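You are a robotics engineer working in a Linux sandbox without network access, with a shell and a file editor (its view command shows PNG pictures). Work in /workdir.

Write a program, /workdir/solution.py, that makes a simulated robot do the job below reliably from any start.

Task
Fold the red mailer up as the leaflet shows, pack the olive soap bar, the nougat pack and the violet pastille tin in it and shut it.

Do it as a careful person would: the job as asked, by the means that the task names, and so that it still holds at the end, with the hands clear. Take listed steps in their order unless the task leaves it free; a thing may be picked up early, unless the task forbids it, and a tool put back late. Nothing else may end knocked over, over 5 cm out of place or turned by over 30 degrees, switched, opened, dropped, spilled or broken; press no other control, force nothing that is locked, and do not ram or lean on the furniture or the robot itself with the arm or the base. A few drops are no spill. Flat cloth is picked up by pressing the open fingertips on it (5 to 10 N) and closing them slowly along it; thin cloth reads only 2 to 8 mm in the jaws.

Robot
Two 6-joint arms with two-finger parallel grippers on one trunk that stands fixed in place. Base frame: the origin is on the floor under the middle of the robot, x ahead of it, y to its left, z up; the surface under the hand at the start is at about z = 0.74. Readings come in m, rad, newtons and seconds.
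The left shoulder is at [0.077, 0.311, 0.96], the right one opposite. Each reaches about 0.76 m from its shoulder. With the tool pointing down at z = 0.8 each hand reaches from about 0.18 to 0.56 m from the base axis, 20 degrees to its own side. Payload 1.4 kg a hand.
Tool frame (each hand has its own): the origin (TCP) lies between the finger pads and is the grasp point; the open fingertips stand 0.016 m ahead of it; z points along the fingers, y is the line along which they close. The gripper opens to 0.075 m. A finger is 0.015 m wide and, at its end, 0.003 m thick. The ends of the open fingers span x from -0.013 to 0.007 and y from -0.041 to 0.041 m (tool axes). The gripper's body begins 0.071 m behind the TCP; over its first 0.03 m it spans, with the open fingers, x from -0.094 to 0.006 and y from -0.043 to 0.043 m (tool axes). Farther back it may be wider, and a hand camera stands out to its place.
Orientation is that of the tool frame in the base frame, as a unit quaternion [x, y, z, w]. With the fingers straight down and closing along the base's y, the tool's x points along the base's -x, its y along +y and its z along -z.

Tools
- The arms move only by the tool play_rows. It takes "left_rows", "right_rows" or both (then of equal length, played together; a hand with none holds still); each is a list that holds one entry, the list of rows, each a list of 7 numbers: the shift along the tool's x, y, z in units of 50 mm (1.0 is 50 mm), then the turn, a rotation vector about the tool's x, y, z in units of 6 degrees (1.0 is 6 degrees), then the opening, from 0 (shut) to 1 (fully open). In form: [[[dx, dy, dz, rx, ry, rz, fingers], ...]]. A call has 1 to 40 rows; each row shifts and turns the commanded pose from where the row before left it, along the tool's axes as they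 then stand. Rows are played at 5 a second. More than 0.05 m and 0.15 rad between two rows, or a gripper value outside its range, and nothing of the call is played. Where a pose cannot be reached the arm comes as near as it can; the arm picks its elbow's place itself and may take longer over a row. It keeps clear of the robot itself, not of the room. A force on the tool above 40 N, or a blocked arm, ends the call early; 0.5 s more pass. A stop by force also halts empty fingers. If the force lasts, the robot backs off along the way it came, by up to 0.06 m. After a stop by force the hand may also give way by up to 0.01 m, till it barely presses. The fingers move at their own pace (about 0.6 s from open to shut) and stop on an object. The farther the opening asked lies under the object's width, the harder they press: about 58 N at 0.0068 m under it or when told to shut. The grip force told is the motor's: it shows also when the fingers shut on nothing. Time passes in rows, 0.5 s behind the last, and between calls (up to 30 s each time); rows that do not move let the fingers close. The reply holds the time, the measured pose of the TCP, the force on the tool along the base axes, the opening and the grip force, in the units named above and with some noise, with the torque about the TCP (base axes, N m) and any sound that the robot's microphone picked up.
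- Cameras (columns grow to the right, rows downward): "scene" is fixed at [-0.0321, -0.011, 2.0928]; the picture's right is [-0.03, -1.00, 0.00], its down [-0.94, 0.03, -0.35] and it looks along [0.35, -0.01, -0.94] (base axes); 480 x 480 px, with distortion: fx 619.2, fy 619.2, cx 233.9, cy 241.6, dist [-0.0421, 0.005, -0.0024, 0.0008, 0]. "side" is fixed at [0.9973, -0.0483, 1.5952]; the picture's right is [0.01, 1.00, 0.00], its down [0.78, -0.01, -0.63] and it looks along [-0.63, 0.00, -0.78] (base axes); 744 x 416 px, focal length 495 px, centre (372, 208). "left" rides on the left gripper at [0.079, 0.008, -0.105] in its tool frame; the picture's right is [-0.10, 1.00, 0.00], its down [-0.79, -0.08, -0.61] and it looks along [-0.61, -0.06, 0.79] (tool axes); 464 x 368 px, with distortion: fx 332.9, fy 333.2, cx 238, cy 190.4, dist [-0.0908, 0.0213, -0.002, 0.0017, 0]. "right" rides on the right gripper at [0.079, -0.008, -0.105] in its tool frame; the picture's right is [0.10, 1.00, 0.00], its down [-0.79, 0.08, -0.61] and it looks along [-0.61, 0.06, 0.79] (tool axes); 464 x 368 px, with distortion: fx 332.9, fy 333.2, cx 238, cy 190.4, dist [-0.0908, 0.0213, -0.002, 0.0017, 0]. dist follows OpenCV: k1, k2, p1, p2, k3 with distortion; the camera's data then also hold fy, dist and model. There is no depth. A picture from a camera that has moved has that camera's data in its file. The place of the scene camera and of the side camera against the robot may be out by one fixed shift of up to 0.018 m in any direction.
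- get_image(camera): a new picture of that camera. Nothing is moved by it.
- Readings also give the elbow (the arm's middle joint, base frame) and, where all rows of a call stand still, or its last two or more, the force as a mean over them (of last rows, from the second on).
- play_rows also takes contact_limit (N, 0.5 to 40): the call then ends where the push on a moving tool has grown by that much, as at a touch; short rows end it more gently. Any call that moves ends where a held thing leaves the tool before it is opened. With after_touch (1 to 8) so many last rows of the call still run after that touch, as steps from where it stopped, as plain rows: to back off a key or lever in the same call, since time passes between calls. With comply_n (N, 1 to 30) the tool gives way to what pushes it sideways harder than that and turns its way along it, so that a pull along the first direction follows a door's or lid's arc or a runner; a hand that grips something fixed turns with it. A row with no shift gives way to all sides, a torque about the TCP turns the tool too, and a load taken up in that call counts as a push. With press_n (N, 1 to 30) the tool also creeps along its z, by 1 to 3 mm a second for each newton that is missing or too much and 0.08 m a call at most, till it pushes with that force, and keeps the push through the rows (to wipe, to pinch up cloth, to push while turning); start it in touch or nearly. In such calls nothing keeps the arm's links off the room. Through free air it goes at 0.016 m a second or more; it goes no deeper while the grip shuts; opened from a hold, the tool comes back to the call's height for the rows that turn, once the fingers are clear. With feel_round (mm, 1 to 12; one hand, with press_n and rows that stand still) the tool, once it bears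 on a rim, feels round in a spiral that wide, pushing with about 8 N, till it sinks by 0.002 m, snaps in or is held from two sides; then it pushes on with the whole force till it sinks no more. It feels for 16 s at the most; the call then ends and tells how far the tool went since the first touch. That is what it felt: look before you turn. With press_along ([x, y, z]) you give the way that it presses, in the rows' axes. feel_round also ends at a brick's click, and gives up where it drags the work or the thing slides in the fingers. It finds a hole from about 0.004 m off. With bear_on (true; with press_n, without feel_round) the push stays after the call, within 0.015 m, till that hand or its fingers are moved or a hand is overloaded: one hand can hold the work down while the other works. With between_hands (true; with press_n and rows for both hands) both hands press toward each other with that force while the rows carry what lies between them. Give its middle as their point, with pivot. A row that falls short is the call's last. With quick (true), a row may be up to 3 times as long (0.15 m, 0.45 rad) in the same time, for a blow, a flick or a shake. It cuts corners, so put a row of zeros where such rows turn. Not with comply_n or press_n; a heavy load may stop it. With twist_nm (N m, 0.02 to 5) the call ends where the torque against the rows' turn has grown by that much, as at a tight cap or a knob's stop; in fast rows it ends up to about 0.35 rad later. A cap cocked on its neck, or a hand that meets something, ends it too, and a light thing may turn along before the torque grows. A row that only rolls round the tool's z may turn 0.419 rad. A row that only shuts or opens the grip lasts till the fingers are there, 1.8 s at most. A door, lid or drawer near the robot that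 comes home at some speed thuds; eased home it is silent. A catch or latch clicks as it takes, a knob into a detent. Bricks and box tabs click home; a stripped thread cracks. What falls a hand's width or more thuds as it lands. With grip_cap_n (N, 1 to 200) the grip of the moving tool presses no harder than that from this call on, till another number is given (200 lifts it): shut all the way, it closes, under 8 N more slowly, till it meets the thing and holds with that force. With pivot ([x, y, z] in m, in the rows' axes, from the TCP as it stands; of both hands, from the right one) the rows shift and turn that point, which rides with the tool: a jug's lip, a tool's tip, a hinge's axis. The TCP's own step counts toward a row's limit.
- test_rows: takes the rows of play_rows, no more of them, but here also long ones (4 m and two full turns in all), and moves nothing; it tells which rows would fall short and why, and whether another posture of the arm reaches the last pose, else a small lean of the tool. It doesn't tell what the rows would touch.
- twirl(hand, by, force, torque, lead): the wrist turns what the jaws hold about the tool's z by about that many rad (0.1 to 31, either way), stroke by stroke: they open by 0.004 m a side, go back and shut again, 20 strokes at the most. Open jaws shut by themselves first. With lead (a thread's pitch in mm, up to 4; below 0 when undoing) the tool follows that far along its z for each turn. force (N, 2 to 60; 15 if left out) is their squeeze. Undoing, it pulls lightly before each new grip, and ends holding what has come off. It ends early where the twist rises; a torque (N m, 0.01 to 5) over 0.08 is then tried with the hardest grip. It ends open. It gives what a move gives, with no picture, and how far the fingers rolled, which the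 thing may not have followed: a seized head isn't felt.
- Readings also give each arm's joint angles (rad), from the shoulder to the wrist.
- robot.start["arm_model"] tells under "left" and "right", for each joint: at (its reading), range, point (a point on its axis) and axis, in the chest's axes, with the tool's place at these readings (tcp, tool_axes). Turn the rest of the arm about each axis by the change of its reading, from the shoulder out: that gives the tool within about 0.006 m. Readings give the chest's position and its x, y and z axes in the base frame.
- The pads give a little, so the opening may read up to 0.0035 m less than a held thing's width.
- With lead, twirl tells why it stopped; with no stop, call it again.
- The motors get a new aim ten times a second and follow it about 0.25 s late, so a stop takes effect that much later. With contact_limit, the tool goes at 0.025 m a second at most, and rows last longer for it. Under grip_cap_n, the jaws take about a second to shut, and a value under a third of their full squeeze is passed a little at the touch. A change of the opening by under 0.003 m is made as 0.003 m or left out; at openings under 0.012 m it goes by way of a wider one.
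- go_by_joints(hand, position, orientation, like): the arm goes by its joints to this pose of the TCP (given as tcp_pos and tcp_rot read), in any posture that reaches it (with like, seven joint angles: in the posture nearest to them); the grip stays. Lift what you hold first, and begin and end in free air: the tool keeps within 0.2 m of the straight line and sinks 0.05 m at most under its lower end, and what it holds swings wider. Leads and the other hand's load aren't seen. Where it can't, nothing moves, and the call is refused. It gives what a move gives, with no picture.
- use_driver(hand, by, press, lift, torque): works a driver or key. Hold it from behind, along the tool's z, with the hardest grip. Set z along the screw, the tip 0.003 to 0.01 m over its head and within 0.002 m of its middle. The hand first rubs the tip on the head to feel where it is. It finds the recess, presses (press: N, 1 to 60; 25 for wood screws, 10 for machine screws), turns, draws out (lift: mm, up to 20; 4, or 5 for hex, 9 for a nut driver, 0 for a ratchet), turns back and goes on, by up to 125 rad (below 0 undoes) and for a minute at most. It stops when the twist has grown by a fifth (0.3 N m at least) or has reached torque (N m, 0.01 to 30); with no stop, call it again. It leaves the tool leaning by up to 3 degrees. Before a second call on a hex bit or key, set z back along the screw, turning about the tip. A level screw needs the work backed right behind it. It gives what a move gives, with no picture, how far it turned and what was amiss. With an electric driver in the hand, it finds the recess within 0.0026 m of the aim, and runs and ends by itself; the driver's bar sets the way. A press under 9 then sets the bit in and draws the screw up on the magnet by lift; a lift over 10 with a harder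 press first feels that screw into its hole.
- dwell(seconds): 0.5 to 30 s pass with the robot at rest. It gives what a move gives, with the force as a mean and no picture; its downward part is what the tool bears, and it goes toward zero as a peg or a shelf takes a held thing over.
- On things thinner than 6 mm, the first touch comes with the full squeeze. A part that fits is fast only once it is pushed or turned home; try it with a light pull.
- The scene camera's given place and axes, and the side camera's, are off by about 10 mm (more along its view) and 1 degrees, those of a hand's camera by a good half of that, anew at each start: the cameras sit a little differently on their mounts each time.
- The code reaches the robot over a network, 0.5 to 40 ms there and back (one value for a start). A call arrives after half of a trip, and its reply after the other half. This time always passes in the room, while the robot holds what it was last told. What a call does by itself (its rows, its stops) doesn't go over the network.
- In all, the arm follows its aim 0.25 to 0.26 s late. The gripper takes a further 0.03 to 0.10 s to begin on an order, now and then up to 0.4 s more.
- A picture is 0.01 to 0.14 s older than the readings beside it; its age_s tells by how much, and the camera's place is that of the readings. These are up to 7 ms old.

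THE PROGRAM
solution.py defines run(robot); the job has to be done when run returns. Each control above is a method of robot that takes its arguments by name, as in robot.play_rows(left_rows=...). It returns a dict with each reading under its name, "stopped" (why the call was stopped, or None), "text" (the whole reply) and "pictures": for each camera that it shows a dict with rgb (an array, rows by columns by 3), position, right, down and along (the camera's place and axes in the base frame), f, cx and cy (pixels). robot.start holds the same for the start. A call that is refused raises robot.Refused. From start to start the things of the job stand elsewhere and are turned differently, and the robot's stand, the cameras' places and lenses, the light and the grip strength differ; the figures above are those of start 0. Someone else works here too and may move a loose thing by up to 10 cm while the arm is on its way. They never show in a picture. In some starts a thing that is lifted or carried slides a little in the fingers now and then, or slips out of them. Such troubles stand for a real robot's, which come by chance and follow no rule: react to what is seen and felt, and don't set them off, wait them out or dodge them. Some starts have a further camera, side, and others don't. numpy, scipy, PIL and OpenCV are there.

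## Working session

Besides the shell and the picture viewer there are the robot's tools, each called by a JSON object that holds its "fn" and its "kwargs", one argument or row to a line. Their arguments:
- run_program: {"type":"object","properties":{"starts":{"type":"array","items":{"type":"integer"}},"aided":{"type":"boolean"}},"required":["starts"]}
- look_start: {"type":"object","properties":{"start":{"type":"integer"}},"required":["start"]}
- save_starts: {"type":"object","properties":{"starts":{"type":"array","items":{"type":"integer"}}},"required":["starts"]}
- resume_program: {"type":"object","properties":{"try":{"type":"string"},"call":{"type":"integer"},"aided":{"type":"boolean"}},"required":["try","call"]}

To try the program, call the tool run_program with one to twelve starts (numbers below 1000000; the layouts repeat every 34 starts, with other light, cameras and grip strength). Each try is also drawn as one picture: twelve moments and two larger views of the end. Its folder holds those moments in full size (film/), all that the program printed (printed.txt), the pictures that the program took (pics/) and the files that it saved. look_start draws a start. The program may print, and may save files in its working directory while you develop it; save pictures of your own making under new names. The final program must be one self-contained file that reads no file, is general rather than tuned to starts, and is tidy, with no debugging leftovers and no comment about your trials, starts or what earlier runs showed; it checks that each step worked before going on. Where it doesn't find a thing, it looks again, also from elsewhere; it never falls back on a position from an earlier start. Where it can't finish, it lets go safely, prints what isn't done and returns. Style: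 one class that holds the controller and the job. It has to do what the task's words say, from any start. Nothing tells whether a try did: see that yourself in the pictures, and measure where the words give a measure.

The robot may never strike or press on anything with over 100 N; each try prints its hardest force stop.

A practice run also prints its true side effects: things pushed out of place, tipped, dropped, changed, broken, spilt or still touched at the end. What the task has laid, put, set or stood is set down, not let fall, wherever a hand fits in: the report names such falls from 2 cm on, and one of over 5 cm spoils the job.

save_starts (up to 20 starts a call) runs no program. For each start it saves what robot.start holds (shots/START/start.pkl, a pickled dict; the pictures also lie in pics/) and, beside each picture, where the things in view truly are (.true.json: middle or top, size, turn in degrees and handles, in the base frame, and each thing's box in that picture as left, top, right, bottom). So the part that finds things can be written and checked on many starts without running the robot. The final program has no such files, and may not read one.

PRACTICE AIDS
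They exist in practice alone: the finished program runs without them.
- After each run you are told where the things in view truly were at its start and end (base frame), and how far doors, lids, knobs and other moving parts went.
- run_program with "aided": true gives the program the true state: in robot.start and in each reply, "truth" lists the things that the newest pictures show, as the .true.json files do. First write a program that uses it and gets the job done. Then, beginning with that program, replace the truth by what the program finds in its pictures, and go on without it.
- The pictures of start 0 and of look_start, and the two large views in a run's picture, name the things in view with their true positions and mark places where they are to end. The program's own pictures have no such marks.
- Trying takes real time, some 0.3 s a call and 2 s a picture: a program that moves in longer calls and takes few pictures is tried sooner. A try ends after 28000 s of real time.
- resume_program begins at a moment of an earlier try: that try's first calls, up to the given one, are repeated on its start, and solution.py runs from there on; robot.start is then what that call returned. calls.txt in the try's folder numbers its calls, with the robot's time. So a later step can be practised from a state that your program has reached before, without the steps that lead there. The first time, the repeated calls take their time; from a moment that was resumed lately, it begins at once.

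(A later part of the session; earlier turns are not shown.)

```bash
cd /workdir; cat src/00_head* src/10_arm* src/15_hand*
```

```text
"""Folds the red mailer as its leaflet shows, packs the three goods into it and shuts it.

Places on the mailer are given in its own frame: a runs from the middle of the floor toward the lid, b to the left,
z up from the table. Angles are in degrees unless they are joint angles.
"""
import collections
import contextlib
import functools
import itertools
import re

import cv2
import numpy as np
from scipy.ndimage import binary_fill_holes, distance_transform_edt, map_coordinates, median_filter, minimum_filter
from scipy.optimize import least_squares, minimize
from scipy.spatial import ConvexHull, KDTree
from scipy.spatial.transform import Rotation

TABLE = 0.74
CARD = 0.003
SIDE = {'left': 1.0, 'right': -1.0}
OTHER = {'left': 'right', 'right': 'left'}

# The arm: joint ranges (the elbow is never quite stretched), link masses (kg), the motors' stiffness (N m per rad), and
# how far each joint gives under load unseen by its motor (rad per N m).
JOINT_LOW = np.array([-2.583, -1.536, 0.55, -1.536, 0.035, -2.059])
JOINT_HIGH = np.array([3.019, 2.059, 3.054, 1.536, 3.107, 2.059])
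LINK_MASS = np.array([1.2, 1.0, 0.4, 0.8])
JOINT_STIFFNESS = np.array([55.0, 78.0, 54.0, 14.0, 11.5, 11.5])
JOINT_GIVE = np.radians([0.0, 0.06, 0.1, 0.35, 0.0, 0.0])
ON_ARM = np.insert(np.eye(5)[1:], 1, [(0, 0.6, 0.4, 0, 0), (0, 0.3, 0.7, 0, 0)], axis=0)
TOOL_DOWN = np.diag([-1.0, 1.0, -1.0])
TIP = np.array([0.001, 0.0, 0.016])
WRIST_TO_TIP = np.array([0.044, 0.0, 0.1663]) + TIP
JAW = 0.075
FREE = np.zeros(3)
UP = np.array([0.0, 0.0, 1.0])

# The goods: width and length, and their colours against the table's (log of red/green, green/blue and green).
GOODS = {
    'soap bar': (0.046, 0.07, [(-0.28, 0.14, 0.0)]),
    'nougat pack': (0.032, 0.095, [(-0.17, -0.22, 0.42), (0.12, 0.25, 0.15)]),
    'pastille tin': (0.05, 0.05, [(0.05, -0.62, -0.1), (0.1, -0.95, -0.5)]),
}
THICK = 0.017
# How each is packed: where (a, b) it comes down, how far it then slides toward the back, the heading of its length, the
# tool's pitch, the tilt that keeps the hand off the walls, and the grip (N). The tuck flap needs room along the front,
# the wings along the sides.
Packing = collections.namedtuple('Packing', 'a b slide heading pitch tilt grip')
PACKING = {
    'soap bar': Packing(0.004, 0.048, 0.003, 0, 33, 18, 10),
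    'nougat pack': Packing(0.028, -0.028, 0.004, 90, 18, 20, 6.5),
    'pastille tin': Packing(-0.018, -0.03, 0.008, 0, 22, 0, 10),
}
# How an ear or a wing is pushed round: the fingertips' a on it, then for each key its angle, their b and the tool's yaw.
TUCKS = {
    'back ear': (0.074, [(0, 0.13, 0), (33, 0.13, 0), (90, 0.127, 16), (153, 0.127, 38)]),
    'front ear': (-0.074, [(0, 0.13, 0), (33, 0.13, 0), (90, 0.127, 12), (151, 0.127, 19)]),
    'wing': (0.17, [(0, 0.117, 36), (25, 0.12, 36), (60, 0.13, 36), (156, 0.126, 38)]),
}
# The nooks in the blank's outline that a fingertip fits into: a, b (mm), the heading in which each opens, and the panel
# that has to lie flat for it.
NOOKS = [(-112, 0, 180, 'front')] + [(a, s * b, s * out, panel) for s in (1, -1) for a, b, out, panel in (
    (-61.5, 145.5, 135, 'front'), (61.5, 145.5, 45, 'floor'), (121.5, 106, 80, 'lid'), (223, 84.5, 55, 'lid'))]
# What each step asks of the place where it is done, in their order: the mailer's possible headings, how far it turns
# from there, how far left of the bare strip's middle it should be, whether the lid stands up, the hand at work, the pose
# of the hand that holds, and the hardest poses of the one at work. A pose is a, b, z (mm), yaw, pitch and roll. A step
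# on the right side is given as its mirror image on the left.
EARS = (range(-16, 17, 4), [0], 0, True, 'left', [(-54, 20, 39, 90, 25, 0), (-54, 20, 109, 90, 25, 0)],
        [(83, 170, 36, 0, 0, -62), (83, 134, 18, 0, 0, -62), (-92, 159, 34, 0, 0, -62)])
WALL = (range(-8, 25, 4), [0], 0, True, 'left', [(-54, -50, 109, 90, 40, 0), (-54, -50, 39, 90, 40, 0)],
        [(8, 235, 2, 18, -12, -12), (107, 162, 153, -10, 0, -62), (-22, 209, 80, 0, 33, -51), (0, 79, 28, 0, 33, 14)])
WING = (range(-12, 21, 4), [0], 0, True, 'left', [(-54, -50, 109, 90, 40, 0), (-54, -50, 39, 90, 40, 0)],
        [(70, 145, 135, 36, 0, -62), (26, 50, 122, 36, 0, -62), (-30, 160, 160, 36, 0, -62)])
STATIONS = {
    'blank': (range(-78, -53, 4), [-8, 8], 0.06, False, 'left', [(139, -26, 73, 90, 22, 40), (97, 0, 3, 90, 22, 40)],
              [(-135, 30, 2, 72, -12, -12), (-109, 15, 44, 72, -12, -12), (-72, 23, 6, 71, -8, -16), (-88, 22, 58, 91, 37, -41),
               (96, 19, 164, 90, 38, -30)]),
    'overbend': (range(-115, -94, 5), [0, 15, 30, 45], 0.06, False, 'left', [], [(-22, 30, 22, 90, 38, 57), (-54, 30, 39, 90, 38, 0)]),
    'back': (range(-40, -14, 5), [-45, -30, -15, 0, 15], 0.03, False, 'right', [(0, 196, 83, 0, 15, 0), (0, 196, 3, 0, 15, 0)],
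             [(181, -160, 89, 10, 0, 62), (187, -85, 80, 10, 0, 62), (-14, -40, 45, 10, 0, 35)]),
    'left ears': EARS, 'right ears': EARS, 'right wall': WALL, 'left wall': WALL,
    'packing': (range(-12, 13, 4), [0], 0, True, 'left', [(32, -23, 20, 90, 18, -20), (11, -23, 108, 90, 18, -20)],
                [(0, 51, 25, 0, 33, 18), (0, 35, 108, 0, 33, 18), (-19, -30, 100, 0, 22, 0)]),
    'left wing': WING, 'right wing': WING,
    'lid': (range(-8, 17, 4), [0], 0.06, False, 'left', [], [(54, 56, 238, -90, 36, 0), (78, 25, 240, -90, 36, -8), (42, 15, 172, -90, 36, 78), (-10, 15, 161, -90, 36, 73)]),
}


def turn(axis, degrees):
    """Rotation matrix about an axis, given as 'x', 'y', 'z' or a unit vector."""
    axis = np.eye(3)['xyz'.index(axis)] if isinstance(axis, str) else np.asarray(axis, float)
    return cv2.Rodrigues(axis * np.radians(degrees))[0]


def about(axis, angles):
    """Rotation matrices about axis 0, 1 or 2, one for each of the angles (rad)."""
    i, j = (axis + 1) % 3, (axis + 2) % 3
    matrices = np.zeros((*np.shape(angles), 3, 3))
    matrices[..., axis, axis] = 1
    matrices[..., i, i] = matrices[..., j, j] = np.cos(angles)
    matrices[..., j, i] = np.sin(angles)
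    matrices[..., i, j] = -matrices[..., j, i]
    return matrices


def spin(vector):
    """Rotation matrix of a rotation vector."""
    return cv2.Rodrigues(np.asarray(vector, float))[0]


def spin_of(matrix):
    """Rotation vector of a rotation matrix."""
    return Rotation.from_matrix(matrix).as_rotvec()


def wrap(degrees, period=360.0):
    return (degrees + period / 2) % period - period / 2


def cutting_pattern():
    """Each panel's parent, the way (a, b) it points from its crease, the crease's place and its outline, in metres."""
    def whole(half):
        return half + [(a, -b) for a, b in reversed(half) if b]

    notch = [(-106.6, 0), (-108.3, 6), (-112.6, 9.6), (-117.2, 10.5)]
    panels = {
        'floor': (None, (-1, 0), -54, whole([(-54, 93.3), (54, 93.3)])),
        'front': ('floor', (-1, 0), 54, whole(notch + [(-117.2, 90), (-54, 90)])),
        'back': ('floor', (1, 0), 54, whole([(54, 90), (117, 90)])),
        'lid': ('back', (1, 0), 117, whole([(117, 82), (221.6, 82)])),
        'flap': ('lid', (1, 0), 221.6,
                 whole([(221.6, 77.7), (259, 77.7), (270, 74.2), (277.3, 65.6), (279.5, 56.4)])),
    }
    ear = [(56.8, 90), (56.8, 136), (61, 140.1), (99.3, 140.1), (113.6, 114.8), (115.2, 90)]
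    halves = {
        'front ear': ('front', 90, [(-a, b) for a, b in ear]),
        'back ear': ('back', 90, ear),
        'outer': ('floor', 93.3, [(-55.8, 93.3), (-55.8, 157.5), (55.8, 157.5), (55.8, 93.3)]),
        'top': ('{} outer', 156.3, [(-51.8, 156.3), (-51.6, 163), (51.6, 163), (51.8, 156.3)]),
        'inner': ('{} top', 163, [(-51.6, 163), (-48.5, 223.8), (48.5, 223.8), (51.6, 163)]),
        'wing': ('lid', 82, [(118.3, 82), (119.7, 90), (124.8, 101), (134, 113.2), (148, 125.8), (164.2, 136.3),
                             (197, 136.3), (216, 82)]),
    }
    for (side, sign), (name, (parent, crease, outline)) in itertools.product(SIDE.items(), halves.items()):
        panels[f'{side} {name}'] = (parent.format(side), (0, sign), crease, [(a, sign * b) for a, b in outline])
    return {name: (parent, np.array([*way, 0.0]), crease / 1000, np.array([(a, b, 0.0) for a, b in outline]) / 1000)
            for name, (parent, way, crease, outline) in panels.items()}


PANELS = cutting_pattern()
# One of the goods in the jaws: the hand, its pose when it took hold, and the outline of the underside in tool axes.
Load = collections.namedtuple('Load', 'name hand tip axes underside')
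# A step of the job: what it is, how it is done, the creases that it may bend, and the stations that must be clear for it.
Step = collections.namedtuple('Step', 'what action creases stations', defaults=((), ()))


class Hindered(Exception):
    """One attempt at a step went wrong."""


class MailerJob:
    def __init__(self, robot):
        self.robot = robot
        self.reading = robot.start
        self.offset = {hand: np.zeros(6) for hand in SIDE}
        self.base = {hand: (np.zeros(3), np.eye(3)) for hand in SIDE}
        self.sent = {hand: self.read_pose(hand) for hand in SIDE}
        self.trim = dict.fromkeys(SIDE, np.zeros(6))
        self.goal = {hand: (*self.pose(hand), self.width(hand) / JAW, FREE) for hand in SIDE}
        self.stations = {}
        self.seating = None
        self.load = None
        self.latched = dict.fromkeys(SIDE, False)
        self.wings_in, self.shut = set(), False
        self.mount = {}
        for name, picture in robot.start['pictures'].items():
            place, axes = self.stated_pose(picture)
            tip, tool = self.read_pose(name) if name in SIDE else (np.zeros(3), np.eye(3))
            self.mount[name] = (tool.T @ (place - tip), tool.T @ axes)
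        self.fixed = [name for name in self.mount if name not in SIDE]
        self.box = np.zeros(3)
        self.fold = dict.fromkeys(PANELS, 0.0)
        self.rim = self.rim_points()
        self.wood = dict.fromkeys(self.mount, np.array([0.26, 0.41, 4.87]))
        self.near, self.left, self.right, self.far = 0.0, 0.7, -0.7, np.array([(-1.0, 1.2), (1.0, 1.2)])
        self.goods, self.packed, self.carried, self.decoys = {}, {}, set(), collections.defaultdict(list)
        self.chance = np.random.default_rng(0)

    # ------------------------------------------------------------------ the arms' geometry

    @staticmethod
    def forward(hand, joints):
        """Fingertip, tool axes and the places of shoulder, elbow, both wrist joints and the motor that juts out there."""
        s, joints = SIDE[hand], np.moveaxis(joints, -1, 0)
        axes = about(2, -s * joints[0])
        shoulder = np.array([0.06, 0.3 * s, 0.96]) + axes @ [0.02, 0, 0]
        axes = axes @ about(1, joints[1])
        elbow = shoulder + axes @ [0, 0, 0.264]
        axes = axes @ about(1, joints[2] - np.pi / 2)
        knuckle = elbow + axes @ [0.245, 0, 0.06]
        axes = axes @ about(1, joints[3] - np.pi / 2)
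        wrist, motor = knuckle + axes @ [0, 0, -0.074], knuckle + axes @ [0.085, 0, -0.074]
        axes = axes @ about(0, s * (joints[4] - np.pi / 2)) @ about(2, s * joints[5]) @ TOOL_DOWN
        return wrist + axes @ WRIST_TO_TIP, axes, np.stack([shoulder, elbow, knuckle, wrist, motor], axis=-2)

    @staticmethod
    def inverse(hand, tip, axes):
        """Joint angles for a pose, or for the nearest that the arm stretches to, and by how much (rad) it falls short."""
        s, crook = SIDE[hand], np.arctan2(0.06, 0.245)
        x, y, z = np.moveaxis(tip - axes @ WRIST_TO_TIP - [0.06, 0.3 * s, 0.96], -1, 0)
        swing = np.arctan2(y, x)
        rest = about(2, -swing) @ axes @ TOOL_DOWN
        pitch = np.arctan2(rest[..., 0, 2], rest[..., 2, 2])
        lean = -np.arcsin(np.clip(rest[..., 1, 2], -1, 1))
        roll = np.arctan2(rest[..., 1, 0], rest[..., 1, 1])
        out, up = np.hypot(x, y) - 0.02 + 0.074 * np.sin(pitch), z + 0.074 * np.cos(pitch)
        upper, lower = 0.264, np.hypot(0.245, 0.06)
        cosine = (out ** 2 + up ** 2 - upper ** 2 - lower ** 2) / (2 * upper * lower)
        bend = np.arccos(np.clip(cosine, -1, np.cos(JOINT_LOW[2] - crook)))
        lift = np.arctan2(out, up) - np.arctan2(lower * np.sin(bend), upper + lower * np.cos(bend))
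        joints = [-s * swing, lift, bend + crook, pitch + np.pi - lift - bend - crook, np.pi / 2 + s * lean, s * roll]
        return np.stack(joints, axis=-1), 3 * np.abs(cosine - np.cos(bend))

    def sag(self, hand, joints):
        """How far the links hang beyond their motors under their own weight."""
        _, axes, chain = self.forward(hand, joints)
        chain[..., 4, :] = chain[..., 3, :] + axes @ [0.02, 0, 0.12]
        out = (chain * about(2, -SIDE[hand] * joints[..., 0])[..., None, :, 0]).sum(axis=-1)
        centres, torque = (out[..., :-1] + out[..., 1:]) / 2, np.zeros(joints.shape)
        for i in range(3):
            torque[..., i + 1] = 9.81 * (centres[..., i:] - out[..., i, None]) @ LINK_MASS[i:]
        return JOINT_GIVE * torque

    def read_joints(self, hand):
        return np.delete(self.reading[f'{hand}_joint angles'], 2)

    def read_pose(self, hand):
        """The fingertip's pose as the motors tell it."""
        return self.forward(hand, self.read_joints(hand))[:2]

    def true_pose(self, hand, joints):
        """The fingertip's true pose at these angles of the motors."""
        tip, axes, _ = self.forward(hand, joints + self.offset[hand] + self.sag(hand, joints))
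        shift, tilt = self.base[hand]
        return shift + tilt @ tip, tilt @ axes

    def pose(self, hand):
        return self.true_pose(hand, self.read_joints(hand))

    def motor_joints(self, hand, tip, axes):
        """The motors' angles that bring the fingertip truly to a pose, and the least room (rad) to any limit."""
        shift, tilt = self.base[hand]
        joints, short = self.inverse(hand, (tip - shift) @ tilt, tilt.T @ axes)
        joints = joints - self.offset[hand] - self.sag(hand, joints)
        return joints, np.minimum(joints - JOINT_LOW, JOINT_HIGH - joints).min(axis=-1) - short

    # ------------------------------------------------------------------ moving

    def take(self, reply):
        if 'left_tcp_pos' in reply:
            self.reading = reply
        if self.seating and 'click' in str(reply.get('heard')):
            self.latched[self.seating] = True
        return reply

    def force(self, hand):
        return np.array(self.reading[f'{hand}_ft_force'])

    def width(self, hand):
        return self.reading[f'{hand}_grip_width']

    def wait(self, seconds):
        if self.take(self.robot.dwell(seconds=seconds))['stopped']:
            self.sent = {hand: self.read_pose(hand) for hand in SIDE}

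    def take_up_slack(self, hand):
        """Where a hand is idle but off the pose that it was last asked for, the robot has given that pose up."""
        (tip, axes), (asked_tip, asked_axes) = self.read_pose(hand), self.sent[hand]
        off = max(np.linalg.norm(tip - asked_tip) / 0.007, np.linalg.norm(spin_of(axes.T @ asked_axes)) / 0.03)
        if off > 1 and np.linalg.norm(self.force(hand)) < 4.5:
            self.sent[hand] = tip, axes

    def command(self, hand, tip, axes, force):
        """The pose to ask of the soft motors so that the fingertip truly comes to this one and pushes with a force."""
        joints = self.motor_joints(hand, tip, axes)[0] + self.trim[hand]
        tips = self.forward(hand, joints + 1e-5 * np.eye(7, 6, -1))[0]
        joints = joints + (tips[1:] - tips[0]) @ force / 1e-5 * (1 / JOINT_STIFFNESS + JOINT_GIVE)
        return self.forward(hand, np.clip(joints, JOINT_LOW + 0.005, JOINT_HIGH - 0.005))[:2]

    def rows(self, paths):
        """For paths of equal length: each hand's rows, the pose that each row asks for, and the pose that it serves."""
        rows, asked, served = {hand: [] for hand in paths}, {hand: [self.sent[hand]] for hand in paths}, []
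        for index, poses in enumerate(zip(*paths.values())):
            steps = []
            for hand, (tip, axes, opening, force) in zip(paths, poses):
                (was_tip, was_axes), (tip, axes) = asked[hand][-1], self.command(hand, tip, axes, force)
                centre = was_tip - was_axes @ TIP
                steps.append((hand, was_axes, centre, was_axes.T @ (tip - axes @ TIP - centre),
                              spin_of(was_axes.T @ axes), float(np.clip(opening, 0, 1))))
            parts = 1 + int(max(max(np.linalg.norm(step[3]) / 0.048, np.linalg.norm(step[4]) / 0.145) for step in steps))
            served += [index] * parts
            for (hand, axes, centre, shift, rotation, opening), part in itertools.product(steps, range(parts)):
                rows[hand].append([*(spin(-rotation * part / parts) @ shift / parts / 0.05).tolist(),
                                   *(np.degrees(rotation) / parts / 6).tolist(), opening])
                turned = axes @ spin(rotation * (part + 1) / parts)
                asked[hand].append((centre + axes @ shift * (part + 1) / parts + turned @ TIP, turned))
        return rows, asked, served

    def play(self, paths, lives=4, **options):
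        """Plays a list of poses (tip, axes, opening, force) for each hand, one a row.

        It goes on after a row that falls short, and where only card has slid from the jaws."""
        length = max(map(len, paths.values()))
        paths = {hand: [(*pose, FREE)[:4] for pose in path + path[-1:] * (length - len(path))]
                 for hand, path in paths.items()}
        rows, asked, served = self.rows(paths)
        for first in range(0, len(served), 40):
            reply = self.take(self.robot.play_rows(**{f'{hand}_rows': [rows[hand][first:first + 40]] for hand in rows},
                                                   **options))
            early = reply['stopped'] or ''.join(re.findall(r'out of reach.*', reply['text']))
            row = re.search(r'row (\d+)', early)
            done = min(first + (int(row[1]) if row else 40), len(served))
            for hand in paths:
                self.sent[hand], self.goal[hand] = asked[hand][done], paths[hand][served[done - 1]]
            if not early:
                continue
            rest = {hand: path[served[done - 1] + 1:] for hand, path in paths.items()}
            if reply['stopped']:
                self.sent = {hand: self.read_pose(hand) for hand in SIDE}
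                rest = {hand: [self.goal[hand], *rest.get(hand, [])] for hand in SIDE}
            for hand in paths:
                self.take_up_slack(hand)
            if not lives or reply['stopped'] and (self.load or 'left the tool' not in early):
                raise Hindered(early)
            if all(rest.values()):
                self.play(rest, lives - 1, **options)
            return

    def line(self, hand, way, step=0.02, swing=6.0):
        """Poses along straight lines through the way's poses; None, or a part left out, keeps what was."""
        tip, axes, opening, force = self.goal[hand]
        path = []
        for pose in way:
            to_tip, to_axes, to_opening, to_force = (
                old if new is None else new for old, new in itertools.zip_longest((tip, axes, opening, force), pose))
            rotation = spin_of(axes.T @ to_axes)
            count = int(np.ceil(max(np.linalg.norm(to_tip - tip) / step, np.linalg.norm(to_force - force) / 4,
                                    np.degrees(np.linalg.norm(rotation)) / swing, 1) - 1e-6))
            path += [(tip + (to_tip - tip) * t, axes @ spin(rotation * t), opening + (to_opening - opening) * t,
                      force + (to_force - force) * t) for t in np.arange(1, count + 1) / count]
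            tip, axes, opening, force = np.array(to_tip, float), to_axes, to_opening, np.array(to_force, float)
        return path

    def move(self, hand, *way, step=0.02, **options):
        self.play({hand: self.line(hand, way, step)}, **options)

    def shift(self, hand, by, step=0.02):
        """Eases off any force and moves the hand straight."""
        self.move(hand, (None, None, None, FREE), (self.goal[hand][0] + by,), step=step)

    def grip(self, hand, opening, **options):
        tip, axes, _, force = self.goal[hand]
        self.play({hand: [(tip, axes, opening, force)] * 2}, **options)

    def settle(self, hand, within=0.0012):
        """In free air: trims the command, joint by joint, till the hand has truly come to its goal."""
        tip, axes = self.goal[hand][:2]
        wanted, before = self.motor_joints(hand, tip, axes)[0], np.inf
        for _ in range(5):
            miss, joints = np.linalg.norm(tip - self.pose(hand)[0]), self.read_joints(hand)
            if miss < within or np.linalg.norm(self.force(hand)) > (4 if miss > 0.025 else 12):
                break
            if miss > 0.025:
                self.sent[hand], self.trim[hand] = self.read_pose(hand), np.zeros(6)
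            else:
                stuck = np.abs(joints - before) < 0.0015
                step = wanted - joints + stuck * np.clip(wanted - joints, -0.006, 0.006)
                self.trim[hand] = (self.trim[hand] + step) / max(np.abs(self.trim[hand] + step).max() / 0.05, 1)
            before = joints
            self.play({hand: [self.goal[hand]]})
        if np.linalg.norm(tip - self.pose(hand)[0]) > within + 0.007:
            raise Hindered(f'the {hand} hand does not get to its place')

    def lag(self, hand):
        """The way from where a hand is to where it should be."""
        return self.goal[hand][0] - self.pose(hand)[0]

    def catch_up(self, hand, way, most=8.0):
        """Under load: pushes harder along a way till the hand is at its goal."""
        for _ in range(3):
            lag, force = self.lag(hand) @ way, self.goal[hand][3]
            if abs(lag) < 0.003 or (force @ way) * np.sign(lag) >= most:
                break
            self.move(hand, (None, None, None, force + way * np.clip(180 * lag, -3, 3)))

    def follow(self, hand, path, most):
        """Under load: takes a path a few rows at a time, and pushes the harder, up to most, the more the hand trails."""
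        for first in range(0, len(path), 3):
            push = self.goal[hand][3] + 130 * self.lag(hand)
            push /= max(np.linalg.norm(push) / most, 1)
            self.play({hand: [(*pose[:3], push) for pose in path[first:first + 3]]})

    def aim(self, yaw=0.0, pitch=0.0, roll=0.0):
        """Tool axes as lean gives them, in the mailer's frame."""
        return self.lean(yaw + self.box[2], pitch, roll)

    # ------------------------------------------------------------------ the hand's shape

    @staticmethod
    def finger_points(opening):
        """Points on both fingers, in tool axes from between the tips."""
        back = np.arange(0, 0.0661, 0.003)
        wide = np.interp(back, [0, 0.03, 0.048, 0.06, 0.066], [0.015, 0.036, 0.055, 0.075, 0.098])
        thick = np.interp(back, [0, 0.025, 0.05, 0.066], [0.0025, 0.007, 0.014, 0.021])
        return np.array([(0.005 - w * i, side * (opening * JAW / 2 + t * j + 1e-6), -s)
                         for s, w, t in zip(back, wide, thick) for i in np.linspace(0, 1, 5) for j in (0, 1)
                         for side in (-1, 1)])

    @staticmethod
    @functools.cache
    def body_points():
        """Points on the gripper's body, the wrist and the camera's arm, in tool axes from between the tips."""
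        block = itertools.product(np.linspace(-0.095, 0.005, 7), np.linspace(-0.043, 0.043, 6), (-0.075, -0.1, -0.117))
        ring = [(np.cos(t), np.sin(t)) for t in np.arange(8) * np.pi / 4]
        wrist = [(-0.045 + 0.033 * c, 0.033 * s, -z) for c, s in ring for z in (0.135, 0.16, 0.185, 0.21)]
        arm = [(x, 0.02 * c, -0.135 + 0.02 * s) for c, s in ring for x in (0.0, 0.025, 0.05, 0.075, 0.1)]
        return np.array([*block, *wrist, *arm])
```

```bash
cd /workdir; cat src/17_route* src/20_see* src/22_track*
```

```text
    # ------------------------------------------------------------------ finding a way

    def card_points(self, box=None, fold=None):
        """Points all over the mailer."""
        return np.vstack([np.linspace(self.rim[name][0], self.rim[name][0].mean(axis=0), 12).reshape(-1, 3) @ axes.T + origin
                          for name, (axes, origin) in self.frames(box, fold).items()])

    @staticmethod
    def free_space(*things):
        """A function that tells how far points are from the robot's trunk and from things given as points."""
        cell, corner, shape = 0.008, np.array([0.0, -0.72, TABLE]), (110, 180, 44)

        def cells(points):
            return tuple(np.moveaxis(np.clip(np.round((points - corner) / cell).astype(int), 0, np.array(shape) - 1), -1, 0))

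        free = np.ones(shape, bool)
        free[cells(np.vstack(things))] = free[:21, 36:145, 10:17] = False
        distance = distance_transform_edt(free, sampling=cell).astype('f')
        return lambda points: distance[cells(points)]

    def surroundings(self, without=None):
        """The free space round the mailer, the goods but one, and all else."""
        return self.free_space(self.clutter(without), self.card_points())

    def ease(self, hand, tip, axes, space):
        """How easily (rad) a hand takes poses; below zero where it can't, or where its body would touch something."""
        joints, room = self.motor_joints(hand, tip, axes)
        body = tip[..., None, :] + self.body_points()[::2] @ np.swapaxes(axes, -1, -2)
        links = self.forward(hand, joints + self.offset[hand])[2][..., 2:, :]
        clear = np.minimum(space(body).min(axis=-1), space(links).min(axis=-1) - 0.04)
        return np.min([room, 12 * (clear - 0.007), 50 * (body[..., 2].min(axis=-1) - TABLE - 0.004)], axis=0)

    def apart(self, joints):
        """How far the two arms keep from each other at these angles of their motors."""
        (left, radii), (right, _) = (self.bulk(hand, joints[hand]) for hand in SIDE)
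        gaps = np.linalg.norm(left[..., :, None, :] - right[..., None, :, :], axis=-1) - radii[:, None] - radii
        return gaps.min(axis=(-1, -2))

    def bulk(self, hand, joints):
        """Centres and radii of the balls by which the robot keeps its arms apart."""
        tip, axes, chain = self.forward(hand, joints)
        on_hand = np.array([(-0.045, 0, -0.13), (-0.045, 0, -0.09), (-0.08, 0, -0.09), (-0.01, 0, -0.09), (0.04, 0, -0.13),
                            (0.08, 0, -0.125), (-0.02, 0, -0.045), (0, 0, -0.01)])
        centres = np.concatenate([ON_ARM @ chain, tip[..., None, :] + on_hand @ np.swapaxes(axes, -1, -2)], axis=-2)
        return centres, np.array([40, 40, 40, 68, 68, 37, 53, 53, 30, 30, 18, 18, 22, 16]) / 1000

    def clearance(self, hand, joints, opening, space):
        """How far the arm keeps from everything at each set of the motors' angles, limits of the joints included."""
        shift, tilt = self.base[hand]
        tip, axes, chain = self.forward(hand, joints + self.offset[hand])
        shell = np.vstack([self.finger_points(opening)[::13], self.body_points()[::3]])
        if self.load and self.load.hand == hand:
            shell = np.vstack([shell, self.load.underside[::2]])
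        points = (tip[..., None, :] + shell @ np.swapaxes(axes, -1, -2)) @ tilt.T + shift
        links = ON_ARM @ chain @ tilt.T + shift
        mine, radii = self.bulk(hand, joints)
        apart = self.apart({hand: joints, OTHER[hand]: self.inverse(OTHER[hand], *self.sent[OTHER[hand]])[0]})
        folded = np.linalg.norm(mine[..., 6:, None, :] - np.linspace(chain[..., 0, :], chain[..., 1, :], 4, axis=-2)[
            ..., None, :, :], axis=-1) - radii[6:, None] - 0.04
        room = np.minimum(joints - JOINT_LOW, JOINT_HIGH - joints).min(axis=-1)
        return np.min([space(points).min(axis=-1), points[..., 2].min(axis=-1) - TABLE, space(links).min(axis=-1) - 0.04,
                       apart, folded.min(axis=(-1, -2)), 0.015 + room / 3], axis=0)

    def route(self, hand, end, margin=0.04):
        """Poses along a smooth way through the joints to a pose, bent so that it keeps clear, and a load low."""
        first, last = (self.motor_joints(hand, *pose[:2])[0] for pose in (self.goal[hand], end))
        space, opening = self.surroundings(), max(self.goal[hand][2], end[2])
        t = np.linspace(0, 1, 31)[:, None]
        bows = np.sin(np.pi * t * [1, 2, 3]) / [1, 2, 3]

        def judge(bends):
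            ways = first + t * (last - first) + bows @ bends
            steps = np.linalg.norm(np.gradient(ways, axis=-2) * [1, 1, 1, 0.5, 0.4, 0.2], axis=-1)
            clear = self.clearance(hand, ways, opening, space)
            high = np.maximum(self.forward(hand, ways)[0][..., 2] - TABLE - 0.11, 0) * bool(self.load)
            return ways, (steps + 400 * (steps + 0.02) * np.maximum(1 - clear / margin, 0) ** 3 + 4 * high).sum(axis=-1), clear

        way, cost, clear = judge(np.zeros((3, 6)))
        wanted = np.minimum(min(clear[0], clear[-1]) - 0.004 + 0.3 * np.minimum(t, 1 - t)[:, 0], 0.7 * margin)
        for spread in (0.25, 0.45, 0.7):
            if (clear >= wanted).all():
                break
            mean = np.zeros((3, 6))
            for _ in range(7):
                trials = np.vstack([mean + spread * self.chance.normal(size=(79, 3, 6)), [mean]])
                ways, costs, clears = judge(trials)
                best = np.argsort(costs)[:10]
                mean, spread = trials[best].mean(axis=0), 0.02 + trials[best].std(axis=0)
                if costs[best[0]] < cost:
                    way, cost, clear = ways[best[0]], costs[best[0]], clears[best[0]]
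        if clear.min() < min(0.008, clear[0] - 0.005, clear[-1] - 0.005):
            raise Hindered(f'the {hand} hand finds no clear way')
        poses = [self.true_pose(hand, joints) for joints in way]
        pace = np.cumsum([0] + [max(np.linalg.norm(b[0] - a[0]) / np.clip(gap, 0.02, 0.04),
                                    np.linalg.norm(spin_of(a[1].T @ b[1])) / 0.13, 1e-6)
                                for a, b, gap in zip(poses, poses[1:], clear)])
        marks = np.linspace(0, pace[-1], int(pace[-1]) + 2)[1:]
        return [(*self.true_pose(hand, joints), end[2], FREE)
                for joints in np.array([np.interp(marks, pace, column) for column in way.T]).T]

    def travel(self, hand, pose, approach=FREE):
        """Goes by a clear way to where the approach begins, and from there straight on to a pose."""
        tips = np.linspace(pose[0] - approach, pose[0], 2 + int(np.linalg.norm(approach) / 0.02))
        self.play({hand: self.route(hand, (tips[0], *pose[1:])) + [(tip, *pose[1:3]) for tip in tips]})

    def park(self, *hands):
        """Takes hands out of the way, and far round where a fixed camera looks in from their side."""
        for hand in hands:
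            s = SIDE[hand]
            swing = turn('z', 80 * s * any(s * self.mount[name][0][1] > 0.35 for name in self.fixed))
            place = [0.06, 0.3 * s, 0.97] + swing @ [0.19, 0.14 * s, 0]
            if np.linalg.norm(self.goal[hand][0] - place) > 0.001:
                self.travel(hand, (place, swing @ TOOL_DOWN, self.goal[hand][2]))
                self.take_up_slack(hand)
    # ------------------------------------------------------------------ the mailer's model

    @staticmethod
    def rim_points():
        """For each panel, points along its outline with the way out of the panel at each."""
        rim = {}
        for name, (_, _, _, outline) in PANELS.items():
            sense = np.sign(cv2.contourArea(outline[:, :2].astype('f'), oriented=True))
            points, ways = [], []
            for a, b in zip(outline, np.roll(outline, -1, axis=0)):
                length = np.linalg.norm(b - a)
                count = max(1, int(length / 0.004) - 1)
                points += [a + (b - a) * (i + 1) / (count + 1) for i in range(count)]
                ways += [sense * np.cross(b - a, [0, 0, 1]) / length] * count
            rim[name] = (np.array(points), np.array(ways))
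        return rim

    def frames(self, box=None, fold=None):
        """For each panel, the rotation and shift that take points of the flat pattern to where they are.

        The floor's own angle is its tilt about the back crease."""
        box = self.box if box is None else box
        fold = fold or self.fold
        frames = {}
        for name, (parent, way, crease, _) in PANELS.items():
            if parent is None:
                axes, origin = turn('z', box[2]), np.array([box[0], box[1], TABLE + CARD / 2])
            else:
                axes, origin = frames[parent]
            bend = turn([way[1], -way[0], 0], fold[name])
            frames[name] = (axes @ bend, origin + axes @ (crease * (way - bend @ way)))
        return frames

    def at(self, a, b, z):
        """A place of the mailer's frame in the base frame."""
        return np.array([self.box[0], self.box[1], TABLE]) + turn('z', self.box[2]) @ [a, b, z]

    # ------------------------------------------------------------------ pictures

    @staticmethod
    def stated_pose(picture):
        u, _, v = np.linalg.svd(np.array([picture['right'], picture['down'], picture['along']]).T)
        return np.array(picture['position']), u @ v

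    def view(self, name, picture):
        """A picture with its camera's true pose and its colours as log ratios, which shade hardly changes."""
        light = cv2.GaussianBlur(picture['rgb'].astype('f'), (0, 0), 0.6) + 4
        red_green, green_blue = np.log(light[..., 0] / light[..., 1]), np.log(light[..., 1] / light[..., 2])
        wood = (red_green > 0.08) & (red_green < 0.5) & (green_blue > np.maximum(0.24, red_green - 0.03))
        colour, glaring = np.dstack([red_green, green_blue, np.log(light[..., 1])]), light[..., :2] > 250
        pink = (red_green > 0.36) & (green_blue > -0.05) & (light[..., 0] > 190)
        view = dict(picture, name=name, light=light, glaring=glaring, red_green=red_green, ground=wood,
                    red=(pink | (red_green > 0.56) & (green_blue > -0.2)) & (red_green - green_blue > 0.3),
                    joints={hand: self.read_joints(hand) for hand in SIDE}, width={hand: self.width(hand) for hand in SIDE})
        self.place_camera(view)
        view['hidden'] = self.robot_mask(view)
        xs, ys = np.arange(0.25, 0.6, 0.005), np.arange(-0.3, 0.3, 0.005)
        table = np.stack([self.from_above(view, image, xs, ys) for image in
                          (*np.moveaxis(colour, -1, 0), wood & ~view['hidden'], ~glaring[..., 0])], axis=-1)
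        table = table[table[..., 3] > 0.99]
        if len(table) > 300:
            unspoilt = table[table[:, 4] > 0.99] if table[:, 4].sum() > 50 else table
            self.wood[name] = np.r_[np.median(unspoilt[:, 0]), np.median(table[:, 1:3], axis=0)]
        view['colour'] = colour - self.wood[name]
        return view

    def robot_mask(self, view):
        """Where in a view the robot may be in the way."""
        mask = np.zeros(view['red'].shape, 'u1')
        cube = np.array(list(itertools.product((-1, 1), repeat=3)))
        parts = [cube * [0.17, 0.44, 0.03] + [0, 0, 0.845]]
        for hand, joints in view['joints'].items():
            tip, axes = self.true_pose(hand, joints)
            fingers = self.finger_points(view['width'][hand] / JAW)
            pieces = [fingers[fingers[:, 1] * side > 0] for side in (-1, 1)]
            if hand != view['name']:
                pieces += np.split(self.body_points(), [126, 158])
                chain = self.forward(hand, joints + self.offset[hand])[2]
                parts += [np.vstack([a + size * cube, b + size * cube])
                          for a, b, size in zip(chain, chain[1:], (0.045, 0.036, 0.048, 0.038))]
            margin = 0.002 if hand == view['name'] else 0.007
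            parts += [(tip + piece @ axes.T + margin * cube[:, None]).reshape(-1, 3) for piece in pieces]
        for points in parts:
            points = points[(points - view['place']) @ view['axes'][:, 2] > 0.03]
            if len(points) > 2:
                cv2.fillConvexPoly(mask, cv2.convexHull(np.round(self.project(view, points)).astype('i')), 1)
        return mask > 0

    def place_camera(self, view):
        name = view['name']
        tip, tool = self.true_pose(name, view['joints'][name]) if name in SIDE else (np.zeros(3), np.eye(3))
        view['place'], view['axes'] = tip + tool @ self.mount[name][0], tool @ self.mount[name][1]

    def look(self, name):
        return self.view(name, self.take(self.robot.get_image(camera=name))['pictures'][name])

    @staticmethod
    def project(view, points, pose=None):
        """Pixels of points; those behind the camera or far to its side come out well off the picture."""
        place, axes = pose or (view['place'], view['axes'])
        seen = (points - place) @ axes
        depth = np.maximum(seen[..., 2], 0.005)
        x, y = np.clip(seen[..., 0] / depth, -5, 5), np.clip(seen[..., 1] / depth, -5, 5)
        k1, k2, p1, p2, k3 = view.get('dist', np.zeros(5))
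        r2 = np.minimum(x * x + y * y, 1.5)
        radial = 1 + r2 * (k1 + r2 * (k2 + r2 * k3))
        x, y = x * radial + 2 * p1 * x * y + p2 * (r2 + 2 * x * x), y * radial + p1 * (r2 + 2 * y * y) + 2 * p2 * x * y
        return np.stack([view['f'] * x + view['cx'], view.get('fy', view['f']) * y + view['cy']], axis=-1)

    @staticmethod
    def sample(image, pixels):
        return map_coordinates(image.astype('f', copy=False), [pixels[..., 1], pixels[..., 0]], order=1)

    def from_above(self, view, image, xs, ys, height=0.0):
        """An image of the view laid out on a level plane, rows along x and columns along y."""
        x, y = np.meshgrid(xs, ys, indexing='ij')
        return self.sample(image, self.project(view, np.stack([x, y, np.full_like(x, TABLE + height)], axis=-1)))

    def silhouette(self, view, frames):
        """Where the mailer shows in a view, with its panels placed as in frames."""
        outlines = [PANELS[name][3] @ axes.T + origin for name, (axes, origin) in frames.items()]
        mask = np.zeros(view['red'].shape, 'u1')
        if not outlines:
            return mask
        pixels = np.round(self.project(view, np.vstack(outlines)) * 8).astype('i')
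        for polygon in np.split(pixels, np.cumsum([len(outline) for outline in outlines])[:-1]):
            cv2.fillPoly(mask, [polygon], 1, shift=3)
        return mask

    def edges(self, view, frames, reach):
        """Matches the model's outline with the nearest places, within reach pixels, where red gives way to table.

        Gives each match's panel, its point in the flat pattern, the pixel found and the edge's normal there."""
        names, flat, points, out = [], [], [], []
        for index, (name, (axes, origin)) in enumerate(frames.items()):
            rim, ways = self.rim[name]
            face = rim + [0, 0, np.sign((view['place'] - origin) @ axes[:, 2]) * CARD / 2]
            names.append(np.full(len(rim), index))
            flat.append(face)
            points.append(face @ axes.T + origin)
            out.append(np.stack([ways @ axes.T, np.cross(ways, [0, 0, 1]) @ axes.T], axis=1))
        names, flat, points, out = map(np.concatenate, (names, flat, points, out))
        pixels = self.project(view, points)
        across, along = (self.project(view, points + 0.001 * out[:, i]) - pixels for i in (0, 1))
        normal = along[:, ::-1] * [1, -1] / (np.linalg.norm(along, axis=1)[:, None] + 1e-9)
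        normal *= np.sign((normal * across).sum(axis=1))[:, None]
        mask = self.silhouette(view, frames)
        keep = ((pixels > 3) & (pixels < np.array(mask.shape[::-1]) - 4)).all(axis=1)
        keep &= (self.sample(mask, pixels + 3 * normal) < 0.3) & (self.sample(mask, pixels - 3 * normal) > 0.7)
        names, flat, pixels, normal = names[keep], flat[keep], pixels[keep], normal[keep]
        steps = np.arange(-reach - 4, reach + 4.1, 0.5)
        ray = pixels[:, None] + steps[None, :, None] * normal[:, None]
        shade, red, ground = (self.sample(view[key], ray) for key in ('red_green', 'red', 'ground'))
        drop = shade[:, 6:-10] - shade[:, 10:-6]
        score = drop * (red[:, 3:-13] > 0.5) * (red[:, 13:-3] < 0.5) * (np.maximum(ground[:, 12:-4], ground[:, 16:]) > 0.5)
        steps = steps[8:-8]
        best = np.clip((score * (1 - 0.3 * np.abs(steps) / reach)).argmax(axis=1), 1, len(steps) - 2)
        each = np.arange(len(best))
        low, peak, high = (drop[each, best + i] for i in (-1, 0, 1))
        distance = steps[best] + 0.5 * np.clip((low - high) / np.minimum(2 * (low - 2 * peak + high), -1e-6), -1, 1)
        good = score[each, best] > 0.15
        return names[good], flat[good], (pixels + distance[:, None] * normal)[good], normal[good]

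    def misfit(self, view, frames, matches, pose=None):
        """How many pixels each matched point of the model lies from its edge."""
        names, flat, pixels, normal = matches
        axes, origin = (np.array(part)[names] for part in zip(*frames.values()))
        points = np.einsum('nij,nj->ni', axes, flat) + origin
        return ((self.project(view, points, pose) - pixels) * normal).sum(axis=1)

    def find_blank(self, views):
        """Place and heading of the flat blank from scratch, and the share of it that shows red there."""
        cell, half = 0.004, 70
        xs, ys = np.arange(-0.1, 1.1, cell), np.arange(-0.8, 0.8, cell)
        evidence = np.mean([self.from_above(view, view['red'].astype('f') - view['ground'], xs, ys, CARD)
                            for view in views], axis=0).astype('f')
        best = (-np.inf, None)
        for heading in range(-180, 180, 4):
            shape = np.zeros((2 * half + 1,) * 2, 'u1')
            for _, _, _, outline in PANELS.values():
                corners = (outline @ turn('z', heading).T)[:, 1::-1] / cell + half
                cv2.fillPoly(shape, [np.round(corners).astype('i')], 1)
            pattern = 2 * shape.astype('f') - cv2.dilate(shape, np.ones((13, 13), 'u1'))
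            _, score, _, (j, i) = cv2.minMaxLoc(cv2.matchTemplate(evidence, pattern, cv2.TM_CCORR))
            if score > best[0]:
                best = (score, np.array([xs[i + half], ys[j + half], heading]),
                        evidence[i:i + 2 * half + 1, j:j + 2 * half + 1][shape > 0].mean())
        return best[1:]

    def fit_camera(self, view, reaches, slack):
        """Moves a view's camera, by about slack (m, rad), till the model fits; gives the fit's information matrix."""
        frames = self.frames()
        start = (view['place'], view['axes'])
        slack = np.repeat(slack, 3)
        change = np.zeros(6)

        def moved(change):
            return start[0] + change[:3], spin(change[3:]) @ start[1]

        for reach in reaches:
            matches = self.edges(view, frames, reach)
            noise = reach / 5
            change = least_squares(
                lambda x: np.r_[self.robust(self.misfit(view, frames, matches, moved(x)) / noise), x / slack],
                change, x_scale=slack).x
            view['place'], view['axes'] = moved(change)
        error = self.misfit(view, frames, matches)
        slope = np.array([self.misfit(view, frames, matches, moved(change + 1e-6 * unit)) - error
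                          for unit in np.eye(6)]) / 1e-6
        close = np.abs(error) < 1
        view['matched'], view['missed'] = close.sum(), (~close).sum()
        return slope[:, close] @ slope[:, close].T / 0.7 ** 2

    @staticmethod
    def robust(error):
        """Residuals whose squares grow only slowly for outliers."""
        return np.sign(error) * np.sqrt(np.log1p(error ** 2))


    # ------------------------------------------------------------------ following the mailer

    def locked_creases(self):
        """The creases that the walls whose tabs have clicked home keep square."""
        parts = ('outer', 'top', 'inner', 'front ear', 'back ear')
        locked = {f'{side} {part}': 90.0 for side in SIDE if self.latched[side] for part in parts}
        return locked and {**locked, 'front': 90.0, 'back': 89.0}

    def overlap(self, views, box, fold):
        """The area (m^2, all views together) that is red inside the model's silhouette, less the area that isn't."""
        frames = self.frames(box, fold)
        return sum(float(cv2.sumElems(view['evidence'] * self.silhouette(view, frames))[0]) for view in views)

    def scan_creases(self, views, panels, expected):
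        """Tries each of these creases at all angles; where the views can't tell, it stays as expected.

        The silhouette tells, and so does a panel's pale cut edge. Where the floor is tilted, the back wall lies flat."""
        def merit(fold, panel):
            axes, origin = self.frames(fold=fold)[panel]
            rim = self.rim[panel][0] @ axes.T + origin
            cut = sum(self.sample(view['cut'], self.project(view, rim)).sum() for view in views)
            return self.overlap(views, self.box, fold) + 3e-5 * cut - 1.2e-4 * min(abs(fold[panel] - expected[panel]) / 30, 1)

        for panel in panels:
            angles = np.r_[expected[panel], self.fold[panel], np.arange(-10 * (panel != 'floor'), self.most(panel) + 1, 5.0)]
            folds = [{**self.fold, panel: angle, **({'back': angle} if panel == 'floor' and angle else {})} for angle in angles]
            self.fold = max(folds, key=lambda fold: merit(fold, panel))

    @staticmethod
    def most(panel):
        """The largest angle that a crease is looked for at."""
        return 90 if panel in ('floor', 'front', 'back') or 'outer' in panel else 95 if panel == 'lid' else 135

    def scan_table(self, views, turned=48):
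        """Looks for the mailer, folded as it is thought to be, round where it is thought to be and turned by so much."""
        view, half = views[0], 70
        centre = self.project(view, self.at(0, 0, 0.03))
        per_metre = np.array([self.project(view, self.at(0, 0, 0.03) + step) - centre for step in np.eye(3)[:2] / 100]) * 100
        padded = cv2.copyMakeBorder(view['evidence'], half, half, half, half, cv2.BORDER_CONSTANT, value=0)
        boxes = [self.box]
        for heading in self.box[2] + np.arange(-turned, turned + 1, 6):
            shape = self.silhouette(view, self.frames([*self.box[:2], heading])).astype('f')
            pixel = cv2.minMaxLoc(cv2.matchTemplate(padded, shape, cv2.TM_CCORR))[3]
            boxes.append(np.r_[self.box[:2] + np.linalg.solve(per_metre.T, np.array(pixel) - half), heading])
        self.box = max(boxes, key=lambda box: self.overlap(views, box, self.fold) + 3e-4 * (box is boxes[0]))

    def fit_edges(self, views, doubtful):
        """Fits the mailer's pose and its creases to the edges of the red, each as freely as it is in doubt."""
        panels = [panel for panel in PANELS if panel != 'floor' and panel not in self.locked_creases()
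                  and (panel in doubtful or self.fold['back' if panel == 'lid' else panel] > 15)]
        most = [self.most(panel) for panel in panels]
        start = np.r_[self.box, [self.fold[panel] for panel in panels]]
        slack = np.r_[0.006, 0.006, 3, [8 if panel in doubtful else 3 for panel in panels]]

        def frames(state):
            return self.frames(state[:3], {**self.fold, **dict(zip(panels, state[3:]))})

        def errors(state):
            placed = frames(state)
            edges = [self.robust(self.misfit(view, placed, found) / noise) / 2 for view, found, noise in matches]
            return np.concatenate([*edges, (state - start) / slack, np.maximum(state[3:] - most, 0)])

        state = start
        for reach in (7, 4, 2.5):
            matches = [(view, self.edges(view, frames(state), reach * view['zoom']), reach * view['zoom'] / 4)
                       for view in views]
            state = least_squares(errors, state, x_scale=slack, max_nfev=8).x
        self.box = np.r_[state[:2], wrap(state[2])]
        self.fold.update(zip(panels, np.minimum(state[3:], most)))

    def weigh(self, view):
        """Adds to a view what each pixel says for the mailer being there, and where thin pale lines cross the red."""
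        pixel = np.linalg.norm(self.at(0, 0, 0.03) - view['place']) / view['f']
        zoom = max(1, 0.0015 / pixel)
        thin, wide = (np.ones((2 * int(1.5 * zoom) + more,) * 2, 'u1') for more in (1, 3))
        closed = cv2.morphologyEx((view['red'] | view['hidden']).astype('u1'), cv2.MORPH_CLOSE, wide)
        outside = ~binary_fill_holes(closed)
        well_in, well_out = (cv2.erode(part.astype('u1'), thin) for part in (~outside, outside))
        evidence = view['red'] * well_in - (0.5 + 0.5 * view['ground']) * well_out
        cut = (cv2.morphologyEx(view['red_green'], cv2.MORPH_BLACKHAT, wide) > 0.2) & ~outside & ~view['hidden']
        view.update(zoom=zoom, evidence=(evidence * pixel ** 2).astype('f'), ground=closed == 0,
                    cut=cv2.blur(cv2.dilate(cut.astype('f'), thin), wide.shape))

    def fit_mailer(self, views, doubtful):
        """Fits the model to the views from where it is thought to be, then from wider searches till it agrees with them."""
        for view in views:
            self.weigh(view)
        locked = self.locked_creases()
        box, expected, fits = self.box, {**self.fold, **locked}, []
        doubtful = [panel for panel in doubtful if panel not in locked]
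        for turned in (0, 48, 180):
            self.box, self.fold = box, dict(expected)
            if turned:
                self.scan_table(views, turned)
            self.scan_creases(views, doubtful, expected)
            self.scan_table(views)
            self.scan_creases(views, doubtful, expected)
            self.fit_edges(views, doubtful)
            fits.append((self.overlap(views, self.box, self.fold) - 2e-6 * turned, self.box, self.fold))
            _, self.box, self.fold = max(fits, key=lambda fit: fit[0])
            agreement = self.agreement(views)
            if agreement > 0.93 and (turned or not doubtful):
                return
        if agreement < 0.7:
            self.box, self.fold = box, expected
            raise Hindered('the mailer does not look as it should')

    def agreement(self, views):
        """One where the views show red all over the model's silhouette, zero where they do so on half of it."""
        covered = np.concatenate([view['evidence'][self.silhouette(view, self.frames()) > 0] for view in views])
        return covered.sum() / (np.abs(covered).sum() + 1e-4)

    def track(self, *doubtful, hand=None):
        """Looks where the mailer is and how it is folded; the creases named may be far from what was expected."""
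        self.fit_mailer([self.look(name) for name in self.fixed + [hand] * bool(hand)], doubtful)

    def inspect(self, hands, place, yaws, slope, *doubtful):
        """As track, with a close look by each of these hands, which then stand clear; gives what they saw.

        The place (a, b, z) to look at and the yaws to look along are given for the left hand."""
        views = []
        for hand in hands:
            s = SIDE[hand]
            views.append(self.gaze(hand, self.at(*np.multiply(place, [1, s, 1])), [0.26, 0.3],
                                   self.box[2] + s * np.array(yaws), slope))
            self.park(hand)
        views = list(filter(None, views))
        self.fit_mailer([self.look(name) for name in self.fixed] + views, doubtful)
        return views
```

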